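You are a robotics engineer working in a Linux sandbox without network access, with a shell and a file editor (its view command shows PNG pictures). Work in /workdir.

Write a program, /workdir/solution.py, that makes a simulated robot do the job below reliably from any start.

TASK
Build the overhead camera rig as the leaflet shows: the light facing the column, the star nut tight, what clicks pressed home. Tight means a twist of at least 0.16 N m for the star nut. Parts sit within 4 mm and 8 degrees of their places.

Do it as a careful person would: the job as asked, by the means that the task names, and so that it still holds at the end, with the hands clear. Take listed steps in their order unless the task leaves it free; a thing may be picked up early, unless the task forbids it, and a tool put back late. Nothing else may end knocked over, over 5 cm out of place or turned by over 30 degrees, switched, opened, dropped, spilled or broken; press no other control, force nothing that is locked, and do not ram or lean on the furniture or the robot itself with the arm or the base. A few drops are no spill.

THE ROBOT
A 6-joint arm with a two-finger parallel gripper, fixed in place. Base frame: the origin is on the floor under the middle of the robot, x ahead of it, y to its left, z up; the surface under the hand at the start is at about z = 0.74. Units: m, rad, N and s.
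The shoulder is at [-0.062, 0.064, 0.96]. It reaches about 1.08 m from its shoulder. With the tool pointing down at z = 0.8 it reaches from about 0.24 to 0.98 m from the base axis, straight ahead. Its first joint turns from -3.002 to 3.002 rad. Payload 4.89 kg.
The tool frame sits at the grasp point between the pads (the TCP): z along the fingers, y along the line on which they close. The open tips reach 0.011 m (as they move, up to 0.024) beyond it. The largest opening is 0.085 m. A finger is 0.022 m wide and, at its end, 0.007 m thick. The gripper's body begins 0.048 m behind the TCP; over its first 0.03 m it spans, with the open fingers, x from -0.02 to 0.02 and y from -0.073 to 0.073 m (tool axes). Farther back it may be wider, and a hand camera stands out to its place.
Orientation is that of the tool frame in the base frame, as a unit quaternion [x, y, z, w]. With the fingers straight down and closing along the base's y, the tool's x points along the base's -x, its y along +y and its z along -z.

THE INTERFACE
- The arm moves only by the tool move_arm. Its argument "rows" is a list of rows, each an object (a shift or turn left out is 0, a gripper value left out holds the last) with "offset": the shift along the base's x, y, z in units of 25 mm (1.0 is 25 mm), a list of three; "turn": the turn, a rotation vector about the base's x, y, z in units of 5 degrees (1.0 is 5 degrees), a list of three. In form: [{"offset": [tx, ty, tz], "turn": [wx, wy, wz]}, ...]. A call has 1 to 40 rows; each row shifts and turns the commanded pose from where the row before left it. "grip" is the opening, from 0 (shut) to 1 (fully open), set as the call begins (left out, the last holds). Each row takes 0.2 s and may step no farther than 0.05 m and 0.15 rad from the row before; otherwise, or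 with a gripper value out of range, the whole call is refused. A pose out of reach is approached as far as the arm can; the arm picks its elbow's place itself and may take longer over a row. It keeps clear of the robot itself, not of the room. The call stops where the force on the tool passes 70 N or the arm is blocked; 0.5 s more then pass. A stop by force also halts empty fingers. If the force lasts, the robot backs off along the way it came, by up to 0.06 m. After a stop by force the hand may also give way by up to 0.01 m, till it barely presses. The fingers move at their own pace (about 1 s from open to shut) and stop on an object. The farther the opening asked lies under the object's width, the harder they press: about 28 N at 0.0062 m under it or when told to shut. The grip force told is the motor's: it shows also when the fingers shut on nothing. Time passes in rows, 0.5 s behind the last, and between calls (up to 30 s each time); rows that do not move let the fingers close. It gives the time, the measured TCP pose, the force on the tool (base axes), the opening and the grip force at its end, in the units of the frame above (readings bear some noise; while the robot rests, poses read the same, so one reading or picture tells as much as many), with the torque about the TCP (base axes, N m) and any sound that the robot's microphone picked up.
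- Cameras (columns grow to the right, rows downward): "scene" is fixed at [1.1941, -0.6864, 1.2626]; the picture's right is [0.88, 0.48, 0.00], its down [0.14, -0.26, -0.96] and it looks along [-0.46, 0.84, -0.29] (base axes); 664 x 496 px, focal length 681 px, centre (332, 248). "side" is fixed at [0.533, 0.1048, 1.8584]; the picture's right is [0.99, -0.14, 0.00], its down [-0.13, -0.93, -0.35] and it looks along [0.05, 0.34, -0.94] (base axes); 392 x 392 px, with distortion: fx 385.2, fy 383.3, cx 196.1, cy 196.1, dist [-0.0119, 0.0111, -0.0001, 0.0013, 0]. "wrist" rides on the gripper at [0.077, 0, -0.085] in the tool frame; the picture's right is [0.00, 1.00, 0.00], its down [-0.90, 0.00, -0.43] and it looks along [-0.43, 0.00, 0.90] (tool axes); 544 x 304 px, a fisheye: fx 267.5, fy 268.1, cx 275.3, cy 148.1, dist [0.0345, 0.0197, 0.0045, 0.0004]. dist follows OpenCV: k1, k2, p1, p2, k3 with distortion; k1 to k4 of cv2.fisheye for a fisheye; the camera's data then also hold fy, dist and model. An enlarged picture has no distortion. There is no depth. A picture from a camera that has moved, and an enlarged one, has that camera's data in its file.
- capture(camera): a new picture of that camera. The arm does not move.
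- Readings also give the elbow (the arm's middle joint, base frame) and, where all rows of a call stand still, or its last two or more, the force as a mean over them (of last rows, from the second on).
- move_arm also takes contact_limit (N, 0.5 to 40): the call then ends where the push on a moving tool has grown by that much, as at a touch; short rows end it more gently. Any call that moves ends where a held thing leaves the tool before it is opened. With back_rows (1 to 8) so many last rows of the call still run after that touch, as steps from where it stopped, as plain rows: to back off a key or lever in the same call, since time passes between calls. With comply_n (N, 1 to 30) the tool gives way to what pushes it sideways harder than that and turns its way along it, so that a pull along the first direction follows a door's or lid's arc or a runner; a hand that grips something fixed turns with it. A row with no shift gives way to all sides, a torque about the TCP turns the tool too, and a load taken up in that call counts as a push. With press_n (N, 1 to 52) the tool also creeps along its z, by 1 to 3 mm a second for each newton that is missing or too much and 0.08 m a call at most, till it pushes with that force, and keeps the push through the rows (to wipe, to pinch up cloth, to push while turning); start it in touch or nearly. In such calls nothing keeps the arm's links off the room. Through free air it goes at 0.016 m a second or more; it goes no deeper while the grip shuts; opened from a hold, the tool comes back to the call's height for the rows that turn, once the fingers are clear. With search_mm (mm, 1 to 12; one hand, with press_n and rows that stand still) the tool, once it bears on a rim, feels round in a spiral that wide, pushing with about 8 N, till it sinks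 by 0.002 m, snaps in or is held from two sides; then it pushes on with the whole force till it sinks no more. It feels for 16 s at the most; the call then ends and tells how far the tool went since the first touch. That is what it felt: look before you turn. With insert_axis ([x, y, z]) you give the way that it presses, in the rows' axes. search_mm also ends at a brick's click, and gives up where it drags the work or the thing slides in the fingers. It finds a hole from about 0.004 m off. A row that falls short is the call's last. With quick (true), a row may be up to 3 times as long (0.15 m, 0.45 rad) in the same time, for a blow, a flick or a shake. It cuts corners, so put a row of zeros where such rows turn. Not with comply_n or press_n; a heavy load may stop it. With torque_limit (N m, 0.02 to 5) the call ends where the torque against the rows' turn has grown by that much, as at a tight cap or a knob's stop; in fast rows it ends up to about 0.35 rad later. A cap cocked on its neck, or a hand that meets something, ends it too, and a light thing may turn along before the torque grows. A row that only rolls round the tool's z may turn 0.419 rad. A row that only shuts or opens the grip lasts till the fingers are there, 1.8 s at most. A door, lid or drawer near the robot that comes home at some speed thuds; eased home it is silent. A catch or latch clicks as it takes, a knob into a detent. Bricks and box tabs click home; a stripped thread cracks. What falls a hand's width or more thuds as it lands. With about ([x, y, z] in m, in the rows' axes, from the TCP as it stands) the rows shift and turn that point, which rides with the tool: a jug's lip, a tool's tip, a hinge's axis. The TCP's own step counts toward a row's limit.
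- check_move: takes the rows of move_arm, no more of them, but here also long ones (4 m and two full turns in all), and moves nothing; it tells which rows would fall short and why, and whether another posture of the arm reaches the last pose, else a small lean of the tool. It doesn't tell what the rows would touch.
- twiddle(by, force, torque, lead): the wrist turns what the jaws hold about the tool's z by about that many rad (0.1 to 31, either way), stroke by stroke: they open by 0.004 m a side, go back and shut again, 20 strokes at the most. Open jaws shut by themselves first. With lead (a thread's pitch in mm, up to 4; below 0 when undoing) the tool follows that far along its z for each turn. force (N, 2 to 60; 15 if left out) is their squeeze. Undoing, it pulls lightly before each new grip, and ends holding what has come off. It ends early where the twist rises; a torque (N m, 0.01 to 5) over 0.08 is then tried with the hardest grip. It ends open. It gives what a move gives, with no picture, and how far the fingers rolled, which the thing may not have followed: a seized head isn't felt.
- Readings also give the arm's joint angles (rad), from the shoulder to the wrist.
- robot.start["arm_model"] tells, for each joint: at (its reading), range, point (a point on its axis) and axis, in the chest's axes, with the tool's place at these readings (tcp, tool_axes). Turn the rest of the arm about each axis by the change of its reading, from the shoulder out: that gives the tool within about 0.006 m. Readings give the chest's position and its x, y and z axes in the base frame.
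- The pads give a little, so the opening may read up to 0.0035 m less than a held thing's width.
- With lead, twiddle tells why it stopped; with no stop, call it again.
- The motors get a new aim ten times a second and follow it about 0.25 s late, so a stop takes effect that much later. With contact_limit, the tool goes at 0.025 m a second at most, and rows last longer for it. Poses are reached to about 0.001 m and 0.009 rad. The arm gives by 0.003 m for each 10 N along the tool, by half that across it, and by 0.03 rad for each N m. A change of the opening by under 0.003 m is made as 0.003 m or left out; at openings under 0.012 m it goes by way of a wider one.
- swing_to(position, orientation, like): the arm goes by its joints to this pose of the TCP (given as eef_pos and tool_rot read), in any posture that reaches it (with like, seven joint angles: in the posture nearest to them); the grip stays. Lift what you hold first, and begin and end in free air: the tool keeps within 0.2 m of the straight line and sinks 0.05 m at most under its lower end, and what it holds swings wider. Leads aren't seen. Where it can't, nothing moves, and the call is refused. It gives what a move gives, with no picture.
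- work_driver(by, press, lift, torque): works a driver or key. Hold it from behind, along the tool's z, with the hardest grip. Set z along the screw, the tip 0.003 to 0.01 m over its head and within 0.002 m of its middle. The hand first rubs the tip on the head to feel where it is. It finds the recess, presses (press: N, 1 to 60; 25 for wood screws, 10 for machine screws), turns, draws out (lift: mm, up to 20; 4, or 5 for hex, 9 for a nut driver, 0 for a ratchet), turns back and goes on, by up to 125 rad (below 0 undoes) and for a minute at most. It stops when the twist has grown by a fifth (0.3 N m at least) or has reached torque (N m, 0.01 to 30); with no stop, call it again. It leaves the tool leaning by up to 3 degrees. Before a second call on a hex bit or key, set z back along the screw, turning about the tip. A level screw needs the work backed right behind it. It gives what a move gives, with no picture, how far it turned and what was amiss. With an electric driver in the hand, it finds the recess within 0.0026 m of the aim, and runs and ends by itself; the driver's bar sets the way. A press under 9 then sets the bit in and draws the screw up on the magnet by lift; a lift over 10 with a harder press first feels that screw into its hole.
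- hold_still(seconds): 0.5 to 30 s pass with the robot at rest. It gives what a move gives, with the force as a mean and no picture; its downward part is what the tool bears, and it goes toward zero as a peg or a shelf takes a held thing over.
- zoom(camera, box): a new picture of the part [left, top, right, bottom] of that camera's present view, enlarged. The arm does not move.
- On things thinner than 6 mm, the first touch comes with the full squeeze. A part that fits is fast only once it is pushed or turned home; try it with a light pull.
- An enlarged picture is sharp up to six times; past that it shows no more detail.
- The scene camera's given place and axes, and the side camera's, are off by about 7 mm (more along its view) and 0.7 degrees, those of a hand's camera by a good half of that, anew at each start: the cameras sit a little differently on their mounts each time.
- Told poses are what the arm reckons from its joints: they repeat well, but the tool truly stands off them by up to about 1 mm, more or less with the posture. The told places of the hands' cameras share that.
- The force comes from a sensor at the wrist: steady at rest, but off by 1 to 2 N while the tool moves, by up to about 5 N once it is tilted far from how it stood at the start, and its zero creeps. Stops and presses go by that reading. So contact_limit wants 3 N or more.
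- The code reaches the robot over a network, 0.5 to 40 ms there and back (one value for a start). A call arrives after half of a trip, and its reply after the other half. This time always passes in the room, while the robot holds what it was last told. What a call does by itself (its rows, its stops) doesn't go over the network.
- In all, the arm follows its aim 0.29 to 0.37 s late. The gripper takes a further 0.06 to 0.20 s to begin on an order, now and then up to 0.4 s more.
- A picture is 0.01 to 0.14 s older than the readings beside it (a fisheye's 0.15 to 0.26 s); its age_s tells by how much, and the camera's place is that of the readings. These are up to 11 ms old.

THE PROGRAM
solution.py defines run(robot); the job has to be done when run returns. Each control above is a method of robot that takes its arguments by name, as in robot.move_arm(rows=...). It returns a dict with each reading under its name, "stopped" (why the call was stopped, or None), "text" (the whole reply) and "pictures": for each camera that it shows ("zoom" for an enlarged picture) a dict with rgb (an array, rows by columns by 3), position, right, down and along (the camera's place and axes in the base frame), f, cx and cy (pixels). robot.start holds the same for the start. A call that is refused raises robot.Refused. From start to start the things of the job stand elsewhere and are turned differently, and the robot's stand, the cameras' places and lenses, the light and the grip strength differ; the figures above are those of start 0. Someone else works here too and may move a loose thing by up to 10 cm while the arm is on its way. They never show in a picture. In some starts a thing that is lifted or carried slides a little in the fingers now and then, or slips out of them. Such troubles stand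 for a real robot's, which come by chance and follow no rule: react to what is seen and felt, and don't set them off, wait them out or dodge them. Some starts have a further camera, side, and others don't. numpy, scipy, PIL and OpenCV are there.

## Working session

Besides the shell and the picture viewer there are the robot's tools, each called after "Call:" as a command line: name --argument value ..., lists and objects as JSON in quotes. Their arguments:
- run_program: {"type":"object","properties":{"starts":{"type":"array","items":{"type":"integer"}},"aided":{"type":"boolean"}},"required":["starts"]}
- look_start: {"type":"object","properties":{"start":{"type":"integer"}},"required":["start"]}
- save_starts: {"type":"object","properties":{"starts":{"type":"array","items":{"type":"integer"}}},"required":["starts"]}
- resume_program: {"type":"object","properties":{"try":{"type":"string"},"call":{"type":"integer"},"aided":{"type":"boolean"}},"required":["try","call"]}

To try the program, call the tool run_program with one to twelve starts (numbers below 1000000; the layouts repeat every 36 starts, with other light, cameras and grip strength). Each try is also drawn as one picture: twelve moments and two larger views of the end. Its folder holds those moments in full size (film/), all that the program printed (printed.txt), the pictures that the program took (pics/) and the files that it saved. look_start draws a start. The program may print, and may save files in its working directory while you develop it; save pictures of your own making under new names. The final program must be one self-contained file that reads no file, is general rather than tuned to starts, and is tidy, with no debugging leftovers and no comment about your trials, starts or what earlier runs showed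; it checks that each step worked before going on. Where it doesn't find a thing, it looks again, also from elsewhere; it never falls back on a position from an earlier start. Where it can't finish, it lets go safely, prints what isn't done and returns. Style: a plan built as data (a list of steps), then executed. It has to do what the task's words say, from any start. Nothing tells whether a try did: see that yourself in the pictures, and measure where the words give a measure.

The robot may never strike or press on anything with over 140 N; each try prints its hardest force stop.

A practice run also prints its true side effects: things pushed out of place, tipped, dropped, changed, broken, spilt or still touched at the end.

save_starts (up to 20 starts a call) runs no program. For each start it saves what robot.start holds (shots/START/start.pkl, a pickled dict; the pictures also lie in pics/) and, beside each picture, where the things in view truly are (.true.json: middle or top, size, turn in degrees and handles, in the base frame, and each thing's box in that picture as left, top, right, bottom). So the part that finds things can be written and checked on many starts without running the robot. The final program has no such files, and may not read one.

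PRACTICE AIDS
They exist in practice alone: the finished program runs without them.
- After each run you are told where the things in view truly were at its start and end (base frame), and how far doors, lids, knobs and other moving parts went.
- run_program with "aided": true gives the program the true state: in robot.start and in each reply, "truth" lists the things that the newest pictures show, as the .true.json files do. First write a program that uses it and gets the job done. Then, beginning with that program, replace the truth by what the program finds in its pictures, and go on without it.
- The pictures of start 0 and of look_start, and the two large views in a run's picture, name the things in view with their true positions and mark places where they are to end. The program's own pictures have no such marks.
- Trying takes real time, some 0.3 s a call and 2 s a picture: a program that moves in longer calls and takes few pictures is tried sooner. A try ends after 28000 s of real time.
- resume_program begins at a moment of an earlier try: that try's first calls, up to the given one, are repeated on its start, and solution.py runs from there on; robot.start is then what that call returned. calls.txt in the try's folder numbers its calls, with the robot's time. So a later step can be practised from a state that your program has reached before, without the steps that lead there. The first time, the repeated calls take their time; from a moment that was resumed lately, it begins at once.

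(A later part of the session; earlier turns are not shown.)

```bash
cd /workdir; sed -n 330,560p dev/j_job.py
```

```text
    def make_room(self):
        """Draws the stand clear of the wall, if the rig cannot well be built where it is."""
        if self.planned_for is None or STAND.differ(self.planned_for, self.bench.poses[STAND])[0] > 5 * MM:
            for _ in range(4):
                if not self.shift_stand():
                    break
            self.planned_for = self.bench.poses[STAND]

    def clear_for(self, part):
        """Sets aside a neighbour that keeps the fingers from a part, else draws the part out; False if neither can be done."""
        around = part.solids.at(self.bench.poses[part]).grown(0.06)
        return any(self.set_aside(other, around) for other in blockers_of(self.hand, self.bench, part)) or self.drag(part)

    def free_early(self, step):
        """Frees a part that is not yet due, unless that will be easier after the next steps; True if something was moved."""
        stages = [self.bench.foreseen(earlier) for earlier in self.missing()[:self.missing().index(step)]]
        costs = [pick_cost(self.hand, stage, step.part) for stage in stages]
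        if min(costs) == np.inf:
            return self.clear_for(step.part)
        return costs[0] < min(costs) + 0.5 and self.set_aside(step.part)

    def think_ahead(self):
        """Deals with the parts that would be hard to take once the rig has grown."""
        for step in self.missing()[1:]:
            while self.chances[step.part] and step.part in self.bench.poses:
                if not hemmed_in(self.hand, self.bench, step):
                    self.chances[step.part] = 0
                    break
                self.chances[step.part] -= 1
                if not self.free_early(step):
                    self.chances[step.part] += 1
                    break

    def unblock(self, step):
        """Moves what keeps the step's part from being brought to its seat: the stand, a neighbour or the part itself."""
        hand, bench, part = self.hand, self.bench, step.part
        free = self.detours > 1 and plan_transfer(hand, bench, part, aside=True).cost < np.inf
        if free or seat_costs(hand, bench, step).min() == np.inf:
            self.shift_stand(urge=3)
        elif blockers_of(hand, bench, part) or not self.shift_stand(wanted=[part]):
            if not self.clear_for(part):
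                hand.arm.margin = max(hand.arm.margin - ARM_MARGIN / 2, -ARM_MARGIN / 2)
                raise Setback(f'there is no way to take the {part.name}')

    def take_in_seat(self, step, views):
        """Takes hold of a part in its seat and tries with a light pull whether it has clicked home."""
        self.take(step.part, plan_regrip(self.hand, self.bench, step), views)
        if step.clicks and self.hand.tug(step.weight + LIGHT_PULL / (3 if step.part is BATTERY else 1)):
            self.fast.add(step.part)

    def bring(self, step):
        """Takes the step's part and brings it into its seat; False if it only got as far as a stopover."""
        hand, bench, part = self.hand, self.bench, step.part
        views = self.scout.locate(part)
        across, height, tilt, turn = self.scout.misfit(step, bench.poses[part])
        if across < 3.5 * MM and -5 * MM < height < step.depth * MM - 2 * MM and max(tilt, turn) < 0.12:
            self.take_in_seat(step, views)
        else:
            rise = max(LIFT, bench.at_seat(part) * (step.depth * MM + HOVER - height))
            transfer = plan_transfer(hand, bench, part, whim=self.setbacks / 2)
            if transfer.cost == np.inf:
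                self.unblock(step)
                return False
            self.take(part, transfer, views)
            self.fast.discard(part)
            self.lift(rise)
            if transfer.stopover is not None:
                self.set_down(transfer.stopover)
                return False
            self.line_up(step)
        if part not in self.fast:
            (self.slip_on if part.squashed else self.lower)(step)
        return True

    def loosened(self, step):
        """Whether a joint of the column has been heard letting go and not going home again."""
        return NUT in self.fast and self.hand.pops > 0 and self.hand.clicks < step.clicks

    def make_fast(self, step):
        """Goes on until the step's click has been heard and every joint that let go is home again; True if that took work."""
        hand, worked = self.hand, False
        for attempt in range(3):
            if self.loosened(step):
                self.secure()
                self.release()
                worked = True
            pressed_in_vain = step.part.squashed and attempt == 2 and self.setbacks > 2
            if hand.clicks >= step.clicks or not step.clicks or step.part in self.fast or pressed_in_vain:
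                self.fast.add(step.part)
                return worked or attempt > 0
            if attempt < 2 and not self.loosened(step):
                self.tamp(step)
        if step.part.reversible:  # it may be upside down, which does not show: unless it is fast, lift it out to turn it over
            self.take_in_seat(step, self.scout.locate(step.part))
            if step.part not in self.fast:
                hand.load = hand.load._replace(grip=step.part.upended(hand.load.grip))
                self.lift(LIFT)
        raise Setback(f'the {step.part.name} did not click')

    def seated(self, step):
        return self.scout.sits(step, self.scout.view_seat(step), step.clicks and step.part in self.fast)

    def advance(self, step):
        """Takes the step's part one move nearer to its seat; adds it to the rig once it is seen to sit."""
        hand, bench, scout, part = self.hand, self.bench, self.scout, step.part
        if not scout.measure_seat(step) and not bench.at_seat(part):
            if step.onto is not STAND:
                bench.rig = [member for member in bench.rig if member not in bench.built_on(step.onto)]
            raise Setback(f'the {step.onto.name} is not in its place')
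        self.make_room()
        self.think_ahead()
        placed = bench.at_seat(part) and (part in self.fast or not (step.clicks or step.twist))
        if not (placed and self.seated(step)):
            if not self.bring(step):
                self.detours += 1
                if self.detours > 5:
                    raise Setback(f'the {part.name} gets no nearer to its place')
                return
            if step.twist:
                self.screw(step)
                self.fast.add(part)
            elif part not in self.fast and not part.squashed and self.press(step) and not hand.pops:
                self.fast.add(part)
            self.release()
            if part.squashed and hand.clicks < 1:
                self.tamp(step)
            if not self.seated(step):
                raise Setback(f'the {part.name} does not sit')
        if self.make_fast(step) and not self.seated(step):
            raise Setback(f'the {part.name} does not sit any more')
        bench.rig.append(part)
        owed = self.loosened(step) * (step.clicks - hand.clicks)
        hand.clicks, hand.pops = -owed, owed if NUT in self.fast else hand.pops
        self.setbacks = self.detours = self.surveyed = 0
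        hand.arm.margin = ARM_MARGIN

    def review(self):
        """Looks over what tops the finished rig; a part that does not sit any more is taken off the list of what is done."""
        bench, steps = self.bench, [STEP_FOR[part] for part in (WEIGHT, BATTERY, WINDSCREEN)]
        points = np.concatenate([carry(bench.poses[part], part.hull[::4]) for part in bench.built_on(BOOM)])
        views = self.scout.inspect(BOOM, carry(inv(bench.poses[BOOM]), points), 3)
        for step in steps:
            if not self.scout.sits(step, views, proven=True):
                bench.rig.remove(step.part)

    def nearest_rest(self):
        """A pose on the table to which the load can be brought as it is held; a little higher if the fingers stand out."""
        hand, bench, (part, grip, _) = self.hand, self.bench, self.hand.load
        for rests in (part.rests, [(inv(bench.table) @ hand.tool @ grip)[:3, :3]]):
            places = list(bench.resting_places(part, rests, hand.tool[:3, 3]))
            for spare in np.arange(4) * 6 * MM:
                poses = [shifted(T, spare * Z) for T in places]
                costs = [self.placement(T, LIFT * Z)[0] + self.setbacks * hand.rng.random() for T in poses]
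                if min(costs, default=np.inf) < np.inf:
                    return poses[np.argmin(costs)]
        raise Setback(f'there is no way to set the {part.name} down')

    def let_go(self):
        """Frees the hand: leaves the load in its seat if it is in there, else sets it down on the table."""
        hand, bench = self.hand, self.bench
        if not hand.load:
            return
        hand.rest()
        part, step = hand.load.part, STEP_FOR.get(hand.load.part)
        T = hand.tool @ hand.load.grip
        if not hand.holds_load():
            hand.load = None
            if step and not bench.at_seat(part, T):
                return self.scout.look_around()
            bench.poses[part] = T
            return hand.spread(bench.obstacles())
        if not step or (bench.at_seat(part, T) and self.height(step) < step.depth * MM):
            return self.release()
        self.set_down(self.nearest_rest())

    def missing(self):
        return [step for step in PLAN if step.part not in self.bench.rig]

    def proceed(self):
        """Does the next thing that is due; False when nothing is left."""
        self.let_go()
        if STAND not in self.bench.poses:
            self.scout.explore()
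        elif self.setbacks >= self.surveyed + 3:
            self.surveyed = self.setbacks
            self.scout.look_around()
        elif self.missing():
            self.advance(self.missing()[0])
        elif self.reviews < 3 and self.hand.clicks < 0:
            self.reviews += 0.5
            self.secure()
        elif self.reviews < 3:
            self.review()
            self.reviews += 1 if self.missing() else 3
        else:
            return False
        return True

    def leave(self):
        """Frees the hand and takes it clear of the work; False while it is not."""
        self.let_go()
        if STAND in self.bench.poses:
            self.scout.stand_back()
        return False

    def persist(self, action, rounds, patience):
        """Repeats an action as long as it has more to do, and tries it again after a setback of any kind."""
        for _ in range(rounds):
            try:
                if not action():
                    return
            except Exception as setback:
                print('setback:', setback)
                self.setbacks += 1
                if self.setbacks > patience:
                    return


def run(robot):
    builder = Builder(robot)
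    builder.persist(builder.proceed, rounds=120, patience=10)
    builder.persist(builder.leave, rounds=6, patience=20)
    undone = [step.part.name for step in builder.missing()] + ['pressing the column home'] * (builder.hand.clicks < 0)
    if undone:
        print('not done:', ', '.join(undone))
```

```bash
cd /workdir; cat dev/i_eyes.py; sed -n 1,90p dev/g_bench.py
```

```text
# ---------------------------------------------------------------- looking at the work

GOOD_FIT, STEADY = 0.42, np.r_[COARSE, FINE[-3:]]


class Scout:
    """Finds and measures things with the hand camera, and keeps the bench's notes up to date."""

    def __init__(self, hand, bench):
        self.hand, self.bench, self.rng = hand, bench, hand.rng
        self.overview, self.wrong, self.skew = [], [], np.zeros(3)

    def caution(self, height, margin):
        """The room, with everything on the table up to this height taken as filled."""
        return self.bench.room(margin) + Solids.box((-0.6, -0.35, 0), (0.6, 0, height)).at(self.bench.table)

    def survey(self, world):
        """Overlapping views of the whole table, from other sides than the last time."""
        hand, table, views = self.hand, self.bench.table, []
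        for x in np.linspace(-0.48, 0.48, 7) * (-1 if (inv(table) @ hand.tool)[0, 3] > 0 else 1):
            patch = carry(table, grid(x + np.linspace(-0.15, 0.15, 4), np.linspace(-0.33, 0.015, 5), [0.01]))
            view = hand.look(patch, 0.37, world, table, self.bench.hiders(*LOOSE), (62, 72, 82), views[-1:] + self.overview)
            views += [view] if view else []
        if not views:
            raise Setback('there is no way to see the table')
        self.overview = views
        return views

    def explore(self):
        """Finds the table, the stand, the hand camera's error and every part."""
        hand, bench = self.hand, self.bench
        hand.grip(FULL_OPENING)
        views = self.survey(self.caution(0.13, 0.025))
        hand.eye.cast = colour_cast([view.rgb for view in views])
        rough = find_table([view.picture for view in views], hand.arm.base).pose
        bench.table = refine(TABLE, rough, views, blurs=np.r_[10, 8, 6, 4, 3, 2] * MM, tie=FLAT).pose
        fits = search(STAND, views, bench.feet(0.008, bench.table[:3, 3], 0.5), self.rng, count=3)
        if not fits:
            raise Setback('the stand is not to be seen')
        stand, close = fits[0], []
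        points = carry(stand.pose, grid(np.linspace(-0.11, 0.11, 4), np.linspace(-0.06, 0.06, 3), [0.03]))
        for _ in range(8):
            view = hand.look(points, 0.24, self.caution(0.13, 0.01), bench.table, bench.room(), (45, 60, 80), close)
            close += [view] if view else []
            if len(close) >= 5:
                stand = calibrate(stand.pose, close, self.rng)
                if stand.quality > 0.62:
                    break
        if len(close) < 5 or stand.quality < 0.55:
            hand.eye.error = np.zeros(6)
            raise Setback('the views of the stand do not agree')
        bench.table = levelled(refine(TABLE, bench.table, views, blurs=np.r_[6, 4, 3, 2] * MM, tie=FLAT).pose)
        bench.poses[STAND] = stand.pose
        for board in BOARDS:
            fits = search(board, views, bench.feet(0.012), self.rng, bench.hiders(), count=4)
            if fits:
                bench.poses[board] = refine(board, levelled(fits[0].pose), views, bench.hiders(), tie=FLAT).pose
        bench.identify(LOOSE, views, bench.feet(), self.rng)

    def stand_back(self):
        """Takes the hand well above the table's front edge."""
        hand, table, world = self.hand, self.bench.table, self.bench.obstacles()
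        spots = carry(table, grid(np.linspace(-0.4, 0.4, 9), [-0.3], [0.36]))
        _, q = hand.postures(pose(spin(Z, np.arange(8) * np.pi / 4)[:, None] @ INVERTED, spots).reshape(-1, 4, 4))
        q = q[hand.gap(q, world) > 0.03]
        if not any(hand.travel(goal, world, table) for goal in q[np.argsort(hand.effort(q))][:12:2]):
            raise Setback('there is no free way back')

    def look_around(self):
        """Finds the stand and all loose parts anew; looks for those that are not on the table on top of the rig."""
        bench = self.bench
        self.stand_back()
        self.hand.grip(FULL_OPENING)
        height = max(0.13, *(carry(bench.poses[part], part.hull)[:, 2].max() - TABLE_HEIGHT for part in bench.rig))
        views = self.survey(self.caution(height, 4 * MM))
        hiders = bench.room()
        noted = refine(STAND, bench.poses[STAND], views, hiders, tie=FLAT)
        feet = bench.feet(0.008, bench.poses[STAND][:3, 3], 0.15) * (1, 1, 0) + TABLE_HEIGHT * Z
        found = max([noted] + search(STAND, views, feet, self.rng, hiders, count=3), key=lambda fit: fit.quality)
        bench.move(STAND, noted.pose if noted.quality > 0.9 * found.quality else levelled(found.pose))
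        bench.identify([part for part in LOOSE if part not in bench.built_on(STAND)], views, bench.feet(), self.rng, self.wrong)
        lost = [part for part in LOOSE if part not in bench.poses]
        if lost and BOOM in bench.rig:
            views = self.inspect(BOOM, carry(inv(bench.poses[BOOM]), bench.perches()[::3]), 3)
            self.follow_up(BOOM, views)
            bench.identify(lost, views, bench.perches(), self.rng, self.wrong)

    def inspect(self, part, points=None, count=2, unlike=(), through=None):
        """Close views of a part, or of some points in its frame, from different sides."""
        bench, views = self.bench, []
        if not self.hand.load and self.hand.width < FULL_OPENING - 3 * MM:
            self.hand.spread(bench.obstacles())
        points = carry(bench.poses[part], part.hull[::3] if points is None else points)
        distance = max(0.17, 1.1 * np.ptp(points, axis=0).max())
        for _ in range(count):
            view = self.hand.look(points, distance, bench.obstacles(), bench.table, bench.hiders(part, through),
                                  unlike=[*unlike, *views])
            views += [view] if view else []
        if not views:
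            raise Setback(f'there is no way to see the {part.name}')
        return views

    def best_fit(self, part, views):
        """The part's pose near where it was noted, in whichever way it rests."""
        bench = self.bench
        guess, hiders = bench.poses[part], bench.hiders(part)
        fits = [refine(part, guess, views, hiders)]
        fits += sift(part, scattered(part, guess, self.rng, 10, 25), views, self.rng, hiders, 2)
        fits += search(part, views, bench.feet(0.005, part.middle(guess), 0.04), self.rng, hiders, count=4)
        fit = max(fits, key=lambda fit: bench.likelihood(part, fit))
        return refine(part, part.righted(fit.pose, guess), views, hiders, FINE)

    def locate(self, part):
        """Measures a loose part closely, and looks around again if it is not as noted; returns the views."""
        bench = self.bench
        for attempt in range(5):
            if part in bench.poses:
                views = self.inspect(part)
                fit = self.best_fit(part, views)
                if 0.6 * GOOD_FIT < fit.quality < GOOD_FIT:
                    bench.poses[part] = fit.pose
                    views = self.inspect(part, unlike=views)
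                    fit = self.best_fit(part, views)
                if fit.quality > GOOD_FIT - 0.03 * attempt:
                    bench.poses[part] = fit.pose
                    return views + self.orient_light(views) if part is LIGHT else views
                bench.last_seen[part] = bench.poses.pop(part)
                self.wrong = self.wrong[-2:] + [(part, bench.last_seen[part])]
            self.look_around()
        self.wrong = []
        raise Setback(f'the {part.name} is not to be found')

    def orient_light(self, views):
        """Notes which of the light's faces has the dots; returns the further views that this took."""
        bench, more = self.bench, []
        for _ in range(4):
            vote = light_vote(bench.poses[LIGHT], views + more, bench.hiders(LIGHT))
            if abs(vote) > 0.2:
                bench.poses[LIGHT] = bench.poses[LIGHT] @ turned(Z, 180 * (vote < 0))
                return more
            more += self.inspect(LIGHT, count=1, unlike=views + more)
        raise Setback('neither face of the light is to be seen')

    def measure_stand(self):
        """Measures the stand and moves the notes of the whole rig with it."""
        bench = self.bench
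        for _ in range(3):
            views = self.inspect(STAND, grid(np.linspace(-0.11, 0.11, 4), np.linspace(-0.07, 0.07, 3), [0.02]))
            hiders, guess = bench.hiders(STAND), bench.poses[STAND]
            fits = sift(STAND, scattered(STAND, guess, self.rng, (20, 20, 0), (0, 0, 10)), views, self.rng, hiders, 2)
            fit = max((refine(STAND, levelled(T), views, hiders, tie=FLAT) for T in [guess] + [fit.pose for fit in fits]),
                      key=lambda fit: fit.quality)
            if fit.quality > 0.5:
                return bench.move(STAND, fit.pose)
            self.look_around()
        raise Setback('the stand is not to be found')

    def follow_up(self, base, views):
        """Measures a part of the rig anew, if the views show enough of it; False if they don't show it as expected."""
        bench, hiders = self.bench, self.bench.hiders(base)
        if base in (CAMERA, MICROPHONE):
            tie = leeway(0.7, (0.4, 0.4, 4)) if self.follow_up(BOOM, views) else leeway((3, 3, 0.7), (1, 1, 4))
            guess = base.aligned(bench.seat(STEP_FOR[base]), bench.poses[base])
            fit = refine(base, guess, views, bench.hiders(base), STEADY, tie)
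        else:
            guess, tie = bench.poses[base], FLAT if base is STAND else leeway((4, 4, 0.7), (1, 1, 3))
            others = scattered(base, guess, self.rng, 6, (1.5, 1.5, 2), count=1500)
            others = others[distinct(base, others, likeness(base, others, views, 1.5 * MM), 3, 3 * MM)]
            fits = [refine(base, levelled(T) if base is STAND else T, views, hiders, STEADY, tie) for T in [guess, *others]]
            fit = max([fits[0]] + [fit for fit in fits[1:] if fit.quality > 1.15 * fits[0].quality], key=lambda fit: fit.quality)
        if fit.quality < GOOD_FIT - 0.08 or fit.shown < 80:
            return False
        bench.move(base, fit.pose)
        return True

    def surroundings(self, step, within):
        """Points of the rig near a step's seat, in the frame of the part that takes it."""
        bench, seat = self.bench, (np.array(step.at) + step.depth * Z) * MM
        points = step.onto.hull
        if step.onto in (CAMERA, MICROPHONE):
            points = np.r_[points, carry(inv(bench.poses[step.onto]) @ bench.poses[BOOM], BOOM.hull)]
        return points[np.linalg.norm(points - seat, axis=1) < within]

    def measure_seat(self, step):
        """Measures the place that takes the step's part; False if the part that offers it is not to be seen there."""
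        views = self.inspect(step.onto, self.surroundings(step, 0.09))
        if self.follow_up(step.onto, views):
            return True
        self.measure_stand()
        return self.follow_up(step.onto, self.inspect(step.onto, self.surroundings(step, 0.12), 3, views))

    def check_load(self, points=()):
        """Measures how the part sits in the fingers; returns the view, which also shows the given points."""
        hand, (part, grip, _) = self.hand, self.hand.load
        hand.rest()
        hand.require_load()
        if part.squashed:
            part, grip = part.squashed, part.aligned(grip, turned(Z, 89))
        guess, hiders, blurs = hand.tool @ shifted(grip, self.skew), self.bench.hiders(), STEADY[2:]
        near = carry(guess, part.hull[np.linalg.norm(carry(grip, part.hull), axis=1) < 0.09])
        view = hand.snap(np.concatenate([near, np.reshape(points, (-1, 3))]))
        tie = leeway((3, 0.5, 3), (0.7, 4, 0.7), grip[:3, :3].T)
        fit = refine(part, guess, [view], hiders, blurs, tie)
        slips = scattered(part, guess, self.rng, (10, 0, 10), (0, 25, 0), hand.tool[:3, :3])
        slips = slips[distinct(part, slips, likeness(part, slips, [view], 1.5 * MM), 5, 3 * MM)]
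        tips = hand.tool @ pose(None, tip_reach(hand.width) * Z)
        tipped = tips @ turned(Y, [-30, -15, 15, 30]) @ inv(tips) @ guess
        for other in (refine(part, T, [view], hiders, blurs, tie) for T in [*slips, *tipped]):
            if other.quality > 1.15 * fit.quality + 0.03 and other.shown > 0.5 * fit.shown:
                fit = other
        hand.load = hand.load._replace(grip=shifted(inv(hand.tool) @ fit.pose, -self.skew))
        return view

    def gauge_load(self):
        """Notes by how much a part just taken seems nearer or farther than it is, because the squeeze has changed its size."""
        hand, (part, grip, _) = self.hand, self.hand.load
        self.skew = np.zeros(3)
        if part.squashed:
            self.check_load()
            sight = unit(part.middle(grip) - hand.eye.mount[:3, 3])
            self.skew = sight * (sight @ (part.middle(hand.load.grip) - part.middle(grip)))
            hand.load = hand.load._replace(grip=shifted(hand.load.grip, -self.skew))

    def misfit(self, step, T):
        """How a pose of the step's part lies to its seat: offset across, height, tilt, turn."""
        seat = self.bench.seat(step)
        relative = inv(seat) @ step.part.aligned(T, seat)
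        turn = 0 if step.twist else abs(np.arctan2(relative[1, 0], relative[0, 0]))
        return np.hypot(*relative[:2, 3]), relative[2, 3], angle_between(relative[:3, 2], Z), turn

    def view_seat(self, step):
        """Views of the step's part in its seat and of what bears it."""
        seated = step.part.hull[::3] + np.array(step.at) * MM
        return self.inspect(step.onto, np.r_[seated, self.surroundings(step, 0.06)[::2]], through=step.part)

    def sits(self, step, views, proven=False):
        """Whether the views show the step's part in its seat; notes its pose. For a proven part only a clear misfit counts."""
        bench, part = self.bench, step.part
        doubt = 1 if self.follow_up(step.onto, views) else 2.5
        seat, hiders = bench.seat(step), bench.hiders(part)
        starts = [seat @ turned(Z, degrees) for degrees in ((0, 20, 40) if step.twist else (0,))]
        tie = leeway((1.5 * doubt, 1.5 * doubt, 1.5), (2, 2, 4) if part is BOOM else (1, 1, 6))
        home = max((refine(part, T, views, hiders, STEADY, tie) for T in starts), key=lambda fit: fit.quality)
        astray = sift(part, scattered(part, seat, self.rng, 8, 12), views, self.rng, hiders, 2)
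        fit = max([home] + [fit._replace(quality=fit.quality / 1.2) for fit in astray], key=lambda fit: fit.quality)
        T = fit.pose if step.twist else part.aligned(part.righted(fit.pose, seat), seat)
        bench.poses[part] = T @ turned(Z, 180) if part is LIGHT and light_vote(T, views, hiders) < -0.2 else T
        across, height, tilt, turn = self.misfit(step, bench.poses[part])
        errors = np.hypot(across / doubt, height) / (3.3 * MM), max(tilt, turn) / np.radians(6.5), 0.3 / max(fit.quality, 0.01)
        return max(errors) < (1.6 if proven else 1)
# ---------------------------------------------------------------- what is where

class Bench:
    """The table's frame and the latest pose of every part."""

    def __init__(self, table, base):
        self.table, self.base, self.poses, self.rig = table, base, {}, [STAND]
        self.last_seen = {}  # of parts that have been lost sight of; the hand keeps clear of these places

    def seat(self, step):
        """The pose at which the step's part belongs."""
        return self.poses[step.onto] @ pose(None, np.array(step.at) * MM)

    def at_seat(self, part, T=None):
        """Whether the part, as noted or at pose T, is in its seat or on top of it."""
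        step, T = STEP_FOR[part], self.poses.get(part) if T is None else T
        if T is None or not (step.onto in self.rig or self.at_seat(step.onto)):
            return False
        x, y, z = part.middle(inv(self.seat(step)) @ T) - part.centre
        return np.hypot(x, y) < 0.025 and -0.02 < z < step.depth * MM + 0.02

    def foreseen(self, step):
        """The bench as it will be when the step is due."""
        later = copy(self)
        later.poses, later.rig = dict(self.poses), list(self.rig)
        for earlier in PLAN[:PLAN.index(step)]:
            if earlier.part not in later.rig:
                later.poses[earlier.part] = later.seat(earlier)
                later.rig.append(earlier.part)
        return later

    def room(self, margin=0):
        """Table tops; then wall, leaflet with its ledge, the neighbours' things and the pedestal, with a margin."""
        tops = (Solids.box((-2, FRONT_EDGE, -0.06), (2, 0.1, 0)) + Solids.box((-2, -0.9, -0.06), (-0.485, 0, 0))
                + Solids.box((0.485, -0.9, -0.06), (2, 0, 0)))
        around = (Solids.box((-2, 0.027, -1), (2, 1, 2)) + Solids.box((-0.24, -0.026, 0.147), (0.24, 0.1, 0.17))
                  + Solids.box((-0.235, -0.002, -0.16), (0.235, 0.05, 0.17)).at(shifted(turned(X, -6), (0, 0, 0.31)))
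                  + Solids.box((-2, -0.9, 0), (-0.65, 0.1, 0.3)) + Solids.box((0.63, -0.9, 0), (2, 0.1, 0.3)))
        pedestal = Solids.box(self.base - (0.2, 0.2, 1), self.base + (0.14, 0.2, -0.14))
        return (tops + around.grown(margin)).at(self.table) + pedestal

    def things(self, without=(), margin=0):
        """The parts as solids; the loose ones with a margin."""
        return sum((part.solids.at(T).grown(margin * (part in LOOSE and part not in self.rig))
                    for part, T in self.poses.items() if part not in without), Solids())

    def obstacles(self, *without):
        lost = (part.solids.at(T) for part, T in self.last_seen.items())
        return sum(lost, self.room(4 * MM) + self.things(without, 1.5 * MM))

    def hiders(self, *without):
        return self.room() + sum((part.core.at(T) for part, T in self.poses.items() if part not in without), Solids())

    def floor(self, points):
        """The points set down on whatever bears the parts: table, boards or stand."""
        bearers, points = self.things(without=LOOSE), points * (1, 1, 0) + TABLE_HEIGHT * Z
        heights = [height * (bearers.distance(points + (height - MM) * Z) < 0) for height in (8 * MM, 18 * MM)]
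        return points + np.maximum(*heights)[..., None] * Z

    def feet(self, step=0.007, near=None, within=np.inf):
        """Points where something may rest."""
        points = carry(self.table, grid(np.arange(-0.62, 0.62, step), np.arange(-0.36, 0.02, step), [0]))
        return self.floor(points if near is None else points[np.linalg.norm((points - near)[:, :2], axis=1) < within])

    def perches(self):
        """Points on top of the boom and what it bears, where something that fell may have come to rest."""
        return np.concatenate([carry(self.poses[part], part.skin[part.normals[:, 2] > 0.9]) for part in self.built_on(BOOM)])

    def resting_places(self, part, rests, near, keep_out=Solids()):
        """For each of these ways for the part to lie: two level places, well apart, with the most room around them."""
        spots = grid(np.arange(-0.42, 0.43, 0.015), np.arange(-0.25, -0.07, 0.012), [0])
        feet, world = self.floor(carry(self.table, spots)), self.obstacles(part) + keep_out
        others = np.concatenate([carry(T, other.hull[::3]) for other, T in self.poses.items() if other is not part])
        others = others - feet[:, None]
        room = np.linalg.norm(others[..., :2], axis=-1) + 2 * np.maximum(0.025 - others[..., 2], 0) + (others[..., 2] < 3 * MM)
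        merit = np.minimum(room.min(axis=1), np.minimum(0.02 - 0.7 * spots[:, 1], 0.12))
        merit -= 0.05 * np.linalg.norm(feet - near, axis=1)
        for rest in rests:
            for degrees in range(0, 360 // part.turns if abs(rest[2, 2]) > 0.99 else 360, 45):
                T = part.laid(self.table[:3, :3] @ spin(Z, np.radians(degrees)) @ rest, np.zeros(3))
                hull = carry(T, part.hull[::4])
                support = self.floor(feet[:, None] + hull * min(1 + 8 * MM / part.radius, 0.09 / part.radius))
                clear = world.distance(feet[:, None] + hull + 8 * MM * Z, 0.01).min(axis=1) > 7 * MM
                inside = spots[:, 1] + (hull @ self.table[:3, 1]).min() > -0.275
                worth = np.where(clear & inside & (np.ptp(support[..., 2], axis=1) < MM), merit, -1)
                for _ in range(2):
                    if worth.max() > -1:
                        yield shifted(T, feet[worth.argmax()])
                        worth[np.linalg.norm(feet - feet[worth.argmax()], axis=1) < 0.12] = -1
```

```bash
cd /workdir; cat dev/log.py; cat dev/hs.py; ls runs | tail -40 | tr '\n' ' '; cat dev/f_motion.py | sed -n 1,140p
```

```text
_sw=[0];_LOG=[];_PICS=[];_FITS=[];_T=[0];_TRUTH={}
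def _say(*a): _LOG.append(f'{_T[0]:6.1f} '+' '.join(str(x) for x in a))
np.set_printoptions(precision=2,suppress=True,linewidth=200)
_fu=Scout.follow_up
def _follow(self,base,views):
    g=self.bench.poses[base];_quiet[0]+=1
    try: r=_fu(self,base,views)
    finally: _quiet[0]-=1
    T=self.bench.poses[base];f=refine(base,T,views,self.bench.hiders(base),FINE[-1:],leeway(.01,.01))
    _say('   follow',base.name,r,(base.middle(T)-base.middle(g))/MM);return r
Scout.follow_up=_follow
class _Rb:
    def __init__(s,r): s.r=r;s.Refused=r.Refused;s.start=r.start;s.n=0
    def __getattr__(s,k):
        def f(**a):
            try: r=getattr(s.r,k)(**a)
            except s.r.Refused as e: _say('   REFUSED',k,str(e)[:200],_B[0].hand.q,np.delete(a.get('like',[0]*7),2));raise
            s.n+=1;_T[0]=r.get('time_s',_T[0])
            for t in r.get('truth') or []: _TRUTH[t['name']]=t
            extra=[l for l in r.get('text','').split('\n') if l.split(':')[0] not in('time_s','eef_pos','tool_rot','wrist_force','mean force','ft_torque','width','gripper_force','joint angles','elbow','chest position','chest axes','stopped') and not l.startswith(('joints allow','hardest press')) and not l.startswith('stopped in')]
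            if k=='zoom' and 'heard' in r['text']: _say('   zoom heard')
            extra=[l for l in extra if not l.startswith('stops so far')]
            if k not in('zoom','capture') and (extra or r['stopped'] or (k not in('swing_to','hold_still') and not _sw[0])):
                _say(f'   #{s.n}',k,{x:(np.round(v,3).tolist() if x!='rows' else len(v)) for x,v in a.items() if x not in('like','orientation','position','insert_axis')},np.array(r['eef_pos'])*1000,'F',np.array(r['wrist_force']),'M',r['ft_torque'],'w',r['width'],r['gripper_force'],(r['stopped'] or '').split('; the comm')[0],' | '.join(extra)[:300])
            return r
        return f
_view_init=View.__init__
def _vi(self,picture,eye,opening):
    _view_init(self,picture,eye,opening);self.id=len(_PICS)
    _PICS.append(dict(pic={**picture,'rgb':cv2.imencode('.png',picture['rgb'])[1]},opening=opening,t=_T[0],truth=dict(_TRUTH)))
View.__init__=_vi
_refine=refine;_quiet=[0]
def refine(part,guess,views,hiders=Solids(),*a,**k):
    f=_refine(part,guess,views,hiders,*a,**k)
    if not _quiet[0]:
        d=f.pose@inv(guess)
        _say('  fit',len(_FITS),part.name,[v.id for v in views],f'q={f.quality:.2f} n={f.shown:.0f} moved',(part.middle(f.pose)-part.middle(guess))/MM,np.degrees(rotvec(d[:3,:3])),'at',part.middle(f.pose)/MM,f'tilt {np.degrees(angle_between(f.pose[:3,2],Z)):.1f}')
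        _FITS.append(dict(part=part.name,guess=guess,pose=f.pose,views=[v.id for v in views],q=f.quality,hiders=(hiders.poses,hiders.halves,hiders.rounds),error=views[0].eye.error))
    return f
def _hush(fn):
    def g(*a,**k):
        _quiet[0]+=1
        try: return fn(*a,**k)
        finally: _quiet[0]-=1
    return g
search=_hush(search);sift=_hush(sift);calibrate=_hush(calibrate)
def _trace(cls,name):
    fn=getattr(cls,name)
    def g(self,*a,**k):
        x=a[0] if a else None;x=getattr(x,'part',x)
        _say('>',name,getattr(x,'name',''),f'#{_R[0].n}')
        try: r=fn(self,*a,**k)
        except Setback as e: _say('! Setback in',name,e);raise
        if name in('sits','measure_seat'): _say('  ',name,r,*([np.array(self.misfit(a[0],self.bench.poses[a[0].part]))*(1e3,1e3,57.3,57.3)] if name=='sits' else []))
        elif name=='identify': _say('   poses',{p.name[:4]:(p.middle(T)/MM).round().astype(int).tolist() for p,T in self.poses.items()})
        elif name in('lower','slip_on','press'): _say('   height',round(self.height(a[0])/MM,1),self.hand.clicks,self.hand.pops)
        return r
    setattr(cls,name,g)
for _n in 'free_early drag leave take set_down line_up lower slip_on press tamp secure screw set_aside clear_for advance review'.split(): _trace(Builder,_n)
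for _n in 'explore look_around locate measure_stand measure_seat sits'.split(): _trace(Scout,_n)
_pt=plan_transfer
def plan_transfer(hand,bench,part,*a,**k):
    r=_pt(hand,bench,part,*a,**k)
    _say('   transfer',part.name,round(r.cost,2),'w',r.width,'z',r.hold[:3,2],'at',r.hold[:3,3]/MM,'stop',None if r.stopover is None else ((inv(bench.table)@r.stopover)[:3,3]/MM,r.stopover[2,:3]));return r
_ps=plan_shift
def plan_shift(hand,bench,u,w):
    r=_ps(hand,bench,u,w)
    if r: d=inv(bench.table)@r.way[-1];e=inv(bench.table)@bench.poses[STAND];_say('   shift',e[:2,3]/MM,np.degrees(np.arctan2(e[1,0],e[0,0])).round(),'->',d[:2,3]/MM,np.degrees(np.arctan2(d[1,0],d[0,0])).round(),[p.name for p in r.blockers])
    return r
_lv=light_vote
def light_vote(*a): r=_lv(*a);_say('   light vote',round(r,2));return r
_cl=Scout.check_load
def _check(self,*a):
    g=self.hand.load.grip;_quiet[0]+=1
    try: v=_cl(self,*a)
    finally: _quiet[0]-=1
    h=self.hand;refine(h.load.part,h.tool@h.load.grip,[v],self.bench.hiders(),FINE[-1:],leeway(.01,.01))
    _say('   load',round(h.pull,1),'N moved',(h.load.part.middle(h.load.grip)-h.load.part.middle(g))/MM,np.degrees(rotvec(h.load.grip[:3,:3]@g[:3,:3].T)));return v
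Scout.check_load=_check
_trace(Bench,'identify')
_swing=Hand.swing
def _sg(self,q):
    _sw[0]=1
    try: r=_swing(self,q)
    finally: _sw[0]=0
    if not r: _say('   SHORT',self.q,q)
    return r
Hand.swing=_sg
_run=run;_R=[];_B=[]
_binit=Builder.__init__
def _bi(self,robot): _B.append(self);_binit(self,robot)
Builder.__init__=_bi
_STATES=[];_STATE=None
_PARTS={p.name:p for p in LOOSE+BOARDS+[STAND]}
_pr=Builder.proceed
def _proceed(b):
    h=b.hand;st=b.__dict__.get('_restore',1) and _STATE
    if st:
        b._restore=0;P=_PARTS;b.bench.table=st['table'];b.bench.poses={P[k]:T for k,T in st['poses'].items()};b.bench.rig=[P[k] for k in st['rig']];b.fast={P[k] for k in st['fast']}
        b.planned_for=st['planned'];h.load=st['load'] and Load(P[st['load'][0]],*st['load'][1:]);h.clicks,h.pops=st['clicks'];h.eye.mount,h.eye.error,h.eye.cast=st['eye'];h.rest();h.idle=st['idle'];h.rng.bit_generator.state=st['rng'];_R[0].n=st['call']+1
    _STATES.append(dict(call=_R[0].n,t=_T[0],table=b.bench.table,poses={p.name:T for p,T in b.bench.poses.items()},rig=[p.name for p in b.bench.rig],fast=[p.name for p in b.fast],planned=b.planned_for,
        load=h.load and (h.load.part.name,*h.load[1:]),clicks=(h.clicks,h.pops),eye=(h.eye.mount,h.eye.error,h.eye.cast),idle=h.idle,rng=h.rng.bit_generator.state,q=h.q,width=h.width,
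        start={**_R[0].start,'pictures':{k:{**p,'rgb':p['rgb'].shape} for k,p in _R[0].start['pictures'].items()}}))
    _say('= state',len(_STATES)-1,'call',_R[0].n)
    try: return _pr(b)
    except Setback: raise
    except Exception:
        import traceback;print(traceback.format_exc()[-700:]);_say('! CRASH',traceback.format_exc());raise
Builder.proceed=_proceed
def run(robot):
    import traceback
    _R.append(_Rb(robot))
    if _STATE:
        s=_STATE['start'];_R[0].start={**s,'pictures':{k:{**p,'rgb':np.full(p['rgb'],128,np.uint8)} for k,p in s['pictures'].items()}}
    try: _run(_R[0])
    except SystemExit: pass
    except Exception: print(traceback.format_exc()[-900:])
    finally:
        b=_B[0];open('log.txt','w').write('\n'.join(_LOG)+'\n')
        pickle.dump(dict(states=_STATES,pics=_PICS,fits=_FITS,mount=b.hand.eye.mount,error=b.hand.eye.error,cast=b.hand.eye.cast,table=b.bench.table,poses={p.name:T for p,T in b.bench.poses.items()},start={k:v for k,v in _R[0].start.items() if k!='pictures'}),open('log.pkl','wb'))
        print('cpu',round(time.process_time()))
import sys,re,glob
for d in sys.argv[1:]:
    try: L=open(d+'/log.txt').read().split('\n')
    except: continue
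    out=[];cur='';adv=''
    for i,l in enumerate(L):
        m=re.search(r'> advance (\w+)',l)
        if m and m[1][:3]!=adv: adv=m[1][:3];out.append('|'+adv)
        m=re.search(r'> sits (\w+)',l)
        if m: cur=m[1][:3]
        m=re.search(r'  sits (\w+) \[(.*)\]',l)
        if m and (cur in('bla','sil','bat','mic','lig','win') or m[1]=='False'): out.append(f'{"" if cur==adv else cur}{"=" if m[1]=="True" else "X"}{float(m[2].split()[1]):.1f}')
        m=re.search(r'> (tamp|secure|drag|set_down|look_around|free_early) ?(\w*)',l)
        if m: out.append({'tamp':'T','secure':'S','drag':'D','set_down':'v','look_around':'L','free_early':'E'}[m[1]])
        if 'Setback in advance' in l: out.append('!')
        for h in re.findall(r'heard: (.*)',l):
            f=re.search(r'F \[(.*?)\]',l);out.append('+'.join(w[0] for w in re.findall('snap|pop|click|thud|crack',h))+(f'{float(f[1].split()[2]):.0f}' if f else ''))
    print(d[5:],' '.join(out))
047_start40 047_start51 047_start53 047_start54 047_start55 047_start73 047_start80 047_start84 048_start74 048_start75 048_start76 048_start77 048_start78 048_start79 048_start80 048_start81 049_start20 049_start21 049_start22 049_start23 049_start24 049_start25 050_start22 050_start57 050_start58 050_start82 050_start83 050_start85 050_start86 050_start87 051_start26 051_start27 051_start28 051_start29 051_start30 052_start31 052_start32 052_start33 052_start34 052_start35 # ---------------------------------------------------------------- moving

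class Setback(Exception):
    """Something did not work as planned; the step may be tried again."""


Load = namedtuple('Load', 'part grip width')  # a part in the fingers, its pose in the tool frame, the opening that holds it


def finger_gap(tools, opening, world):
    balls = finger_balls(opening)
    return (world.distance(carry(tools, balls[:, :3]), 0.05) - balls[:, 3]).min(axis=-1)


class Hand:
    """The robot's latest readings and its moves."""

    def __init__(self, robot):
        self.robot, self.arm, self.rng = robot, Arm(robot.start), np.random.default_rng(1)
        self.load, self.clicks, self.pops, self.barred = None, 0, 0, []
        self.note(robot.start)
        self.eye, self.idle = Eye(robot.start['pictures']['wrist'], self.tool), self.wrench

    def note(self, reply):
        self.tool = pose(Rotation.from_quat(reply['tool_rot']).as_matrix(), reply['eef_pos'])
        self.q, self.width = np.delete(reply['joint angles'], 2), reply['width']
        self.wrench = np.array([reply.get('mean force', reply['wrist_force']), reply['ft_torque']])
        self.squeeze, self.stopped = reply['gripper_force'], reply.get('stopped')
        self.listen(reply)

    def listen(self, reply):
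        """Counts the joints heard letting go (pops), and those heard going home less these (clicks)."""
        heard = ' '.join(re.findall(r'heard: (.*)', reply.get('text', '')))
        self.pops += heard.count('pop')
        self.clicks += heard.count('snap') + heard.count('click') - heard.count('pop')

    @property
    def pull(self):
        return (self.idle - self.wrench)[0, 2]

    @property
    def twist(self):
        return (self.idle - self.wrench)[1] @ self.tool[:3, 2]

    def holds_load(self):
        return self.squeeze > (1 if self.load.part.squashed else 2) and self.width > self.load.width / 2

    def require_load(self):
        if not self.holds_load():
            raise Setback(f'the {self.load.part.name} has left the fingers')

    def call(self, control, **arguments):
        reply = getattr(self.robot, control)(**arguments)
        self.note(reply)
        if 'mean force' in reply and self.squeeze < 1:
            self.idle = self.wrench

    def rest(self, seconds=0.5):
        self.call('hold_still', seconds=seconds)

    def grip(self, opening):
        self.call('move_arm', rows=[{}], grip=float(np.clip(opening / FULL_OPENING, 0, 1)))

    def cradle(self, opening):
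        """Shuts the fingers to an opening on something soft and lets them come to rest; False if they do not."""
        self.grip(opening)
        readings = [(self.width, self.squeeze)]
        for _ in range(5):
            self.rest()
            readings.append((self.width, self.squeeze))
            if len(readings) > 2 and (np.ptp(readings[-3:], axis=0) < (1.2 * MM, 2)).all():
                return True
        return False

    def follow(self, tools, **options):
        """Takes the tool through these poses, one row each."""
        shifts, turns = steps_between(np.concatenate([self.tool[None], tools]))
        self.call('move_arm', rows=[{'offset': (shift / 0.025).tolist(), 'turn': (np.degrees(turn) / 5).tolist()}
                                    for shift, turn in zip(shifts, turns)], **options)

    def slide(self, goal, speed=0.1, **options):
        """Takes the tool straight to a pose."""
        shift, turn = goal[:3, 3] - self.tool[:3, 3], rotvec(goal[:3, :3] @ self.tool[:3, :3].T)
        count = int(np.clip(np.ceil(max(np.linalg.norm(shift) / (0.2 * speed), np.linalg.norm(turn) / 0.08)), 1, 40))
        shares = np.arange(1, count + 1) / count
        self.follow(pose(spin(turn, shares) @ self.tool[:3, :3], self.tool[:3, 3] + shares[:, None] * shift), **options)

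    def withdraw(self, distance):
        self.slide(shifted(self.tool, -distance * self.tool[:3, 2]), 0.06)

    def spread(self, world):
        """Opens the fingers as far as there is room."""
        openings = np.linspace(self.width, FULL_OPENING, 6)
        gaps = np.array([finger_gap(self.tool, opening, world) for opening in openings])
        self.grip(openings[np.minimum.accumulate(gaps) >= min(gaps[0], 3 * MM)][-1])

    def roll(self, angle, pace=0.13, advance=0, **options):
        """Turns the tool about its own axis, by `pace` a row, while it advances along it."""
        shares = np.linspace(0, 1, int(np.clip(np.ceil(abs(angle) / pace), 1, 40)) + 1)[1:]
        self.follow(self.tool @ pose(spin(Z, shares * angle), np.outer(shares, advance * Z)), **options)

    def bear(self, way, force, rows=4, **options):
        self.call('move_arm', rows=[{}] * rows, press_n=float(force), insert_axis=way.tolist(), **options)

    def push(self, way, most, enough):
        """Presses along a way, harder and harder, until that is enough or the tool slides on; then eases off."""
        for force in np.append(np.arange(6, most - 1, 4), most):
            before = self.tool[:3, 3]
            self.bear(way, force)
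            if enough() or self.stopped or (force > 16 and (self.tool[:3, 3] - before) @ way > 4 * MM):
                break
        self.bear(way, 1, rows=8)

    def relax(self):
        """Gives way until what the fingers hold no longer pushes the tool sideways."""
        for _ in range(6):
            sideways = (self.wrench - self.idle)[0] * (1, 1, 0)
            if np.linalg.norm(sideways) < 1.5:
                break
            self.follow(np.array([shifted(self.tool, 0.2 * MM * sideways)] * 4))

    def tug(self, limit):
        """Pulls upward with up to this force: True if what the fingers hold stays, False if it comes along."""
        self.relax()
        start, pops = self.tool[2, 3], self.pops
        for _ in range(24):
            self.follow(np.array([shifted(self.tool, MM * Z)] * 4))
            if self.pops > pops or self.tool[2, 3] - start > 3 * MM:
                break
            if self.pull > limit:
                self.bear(-Z, 1, rows=8)
                return self.pops == pops
        return False

    def settle_at(self, goal):
        """Brings the tool to a nearby pose, closely."""
        for _ in range(2):
            distance, angle = apart(self.tool, goal)
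            if distance > 0.5 * MM or angle > 0.006:
                self.slide(goal, 0.04)
```

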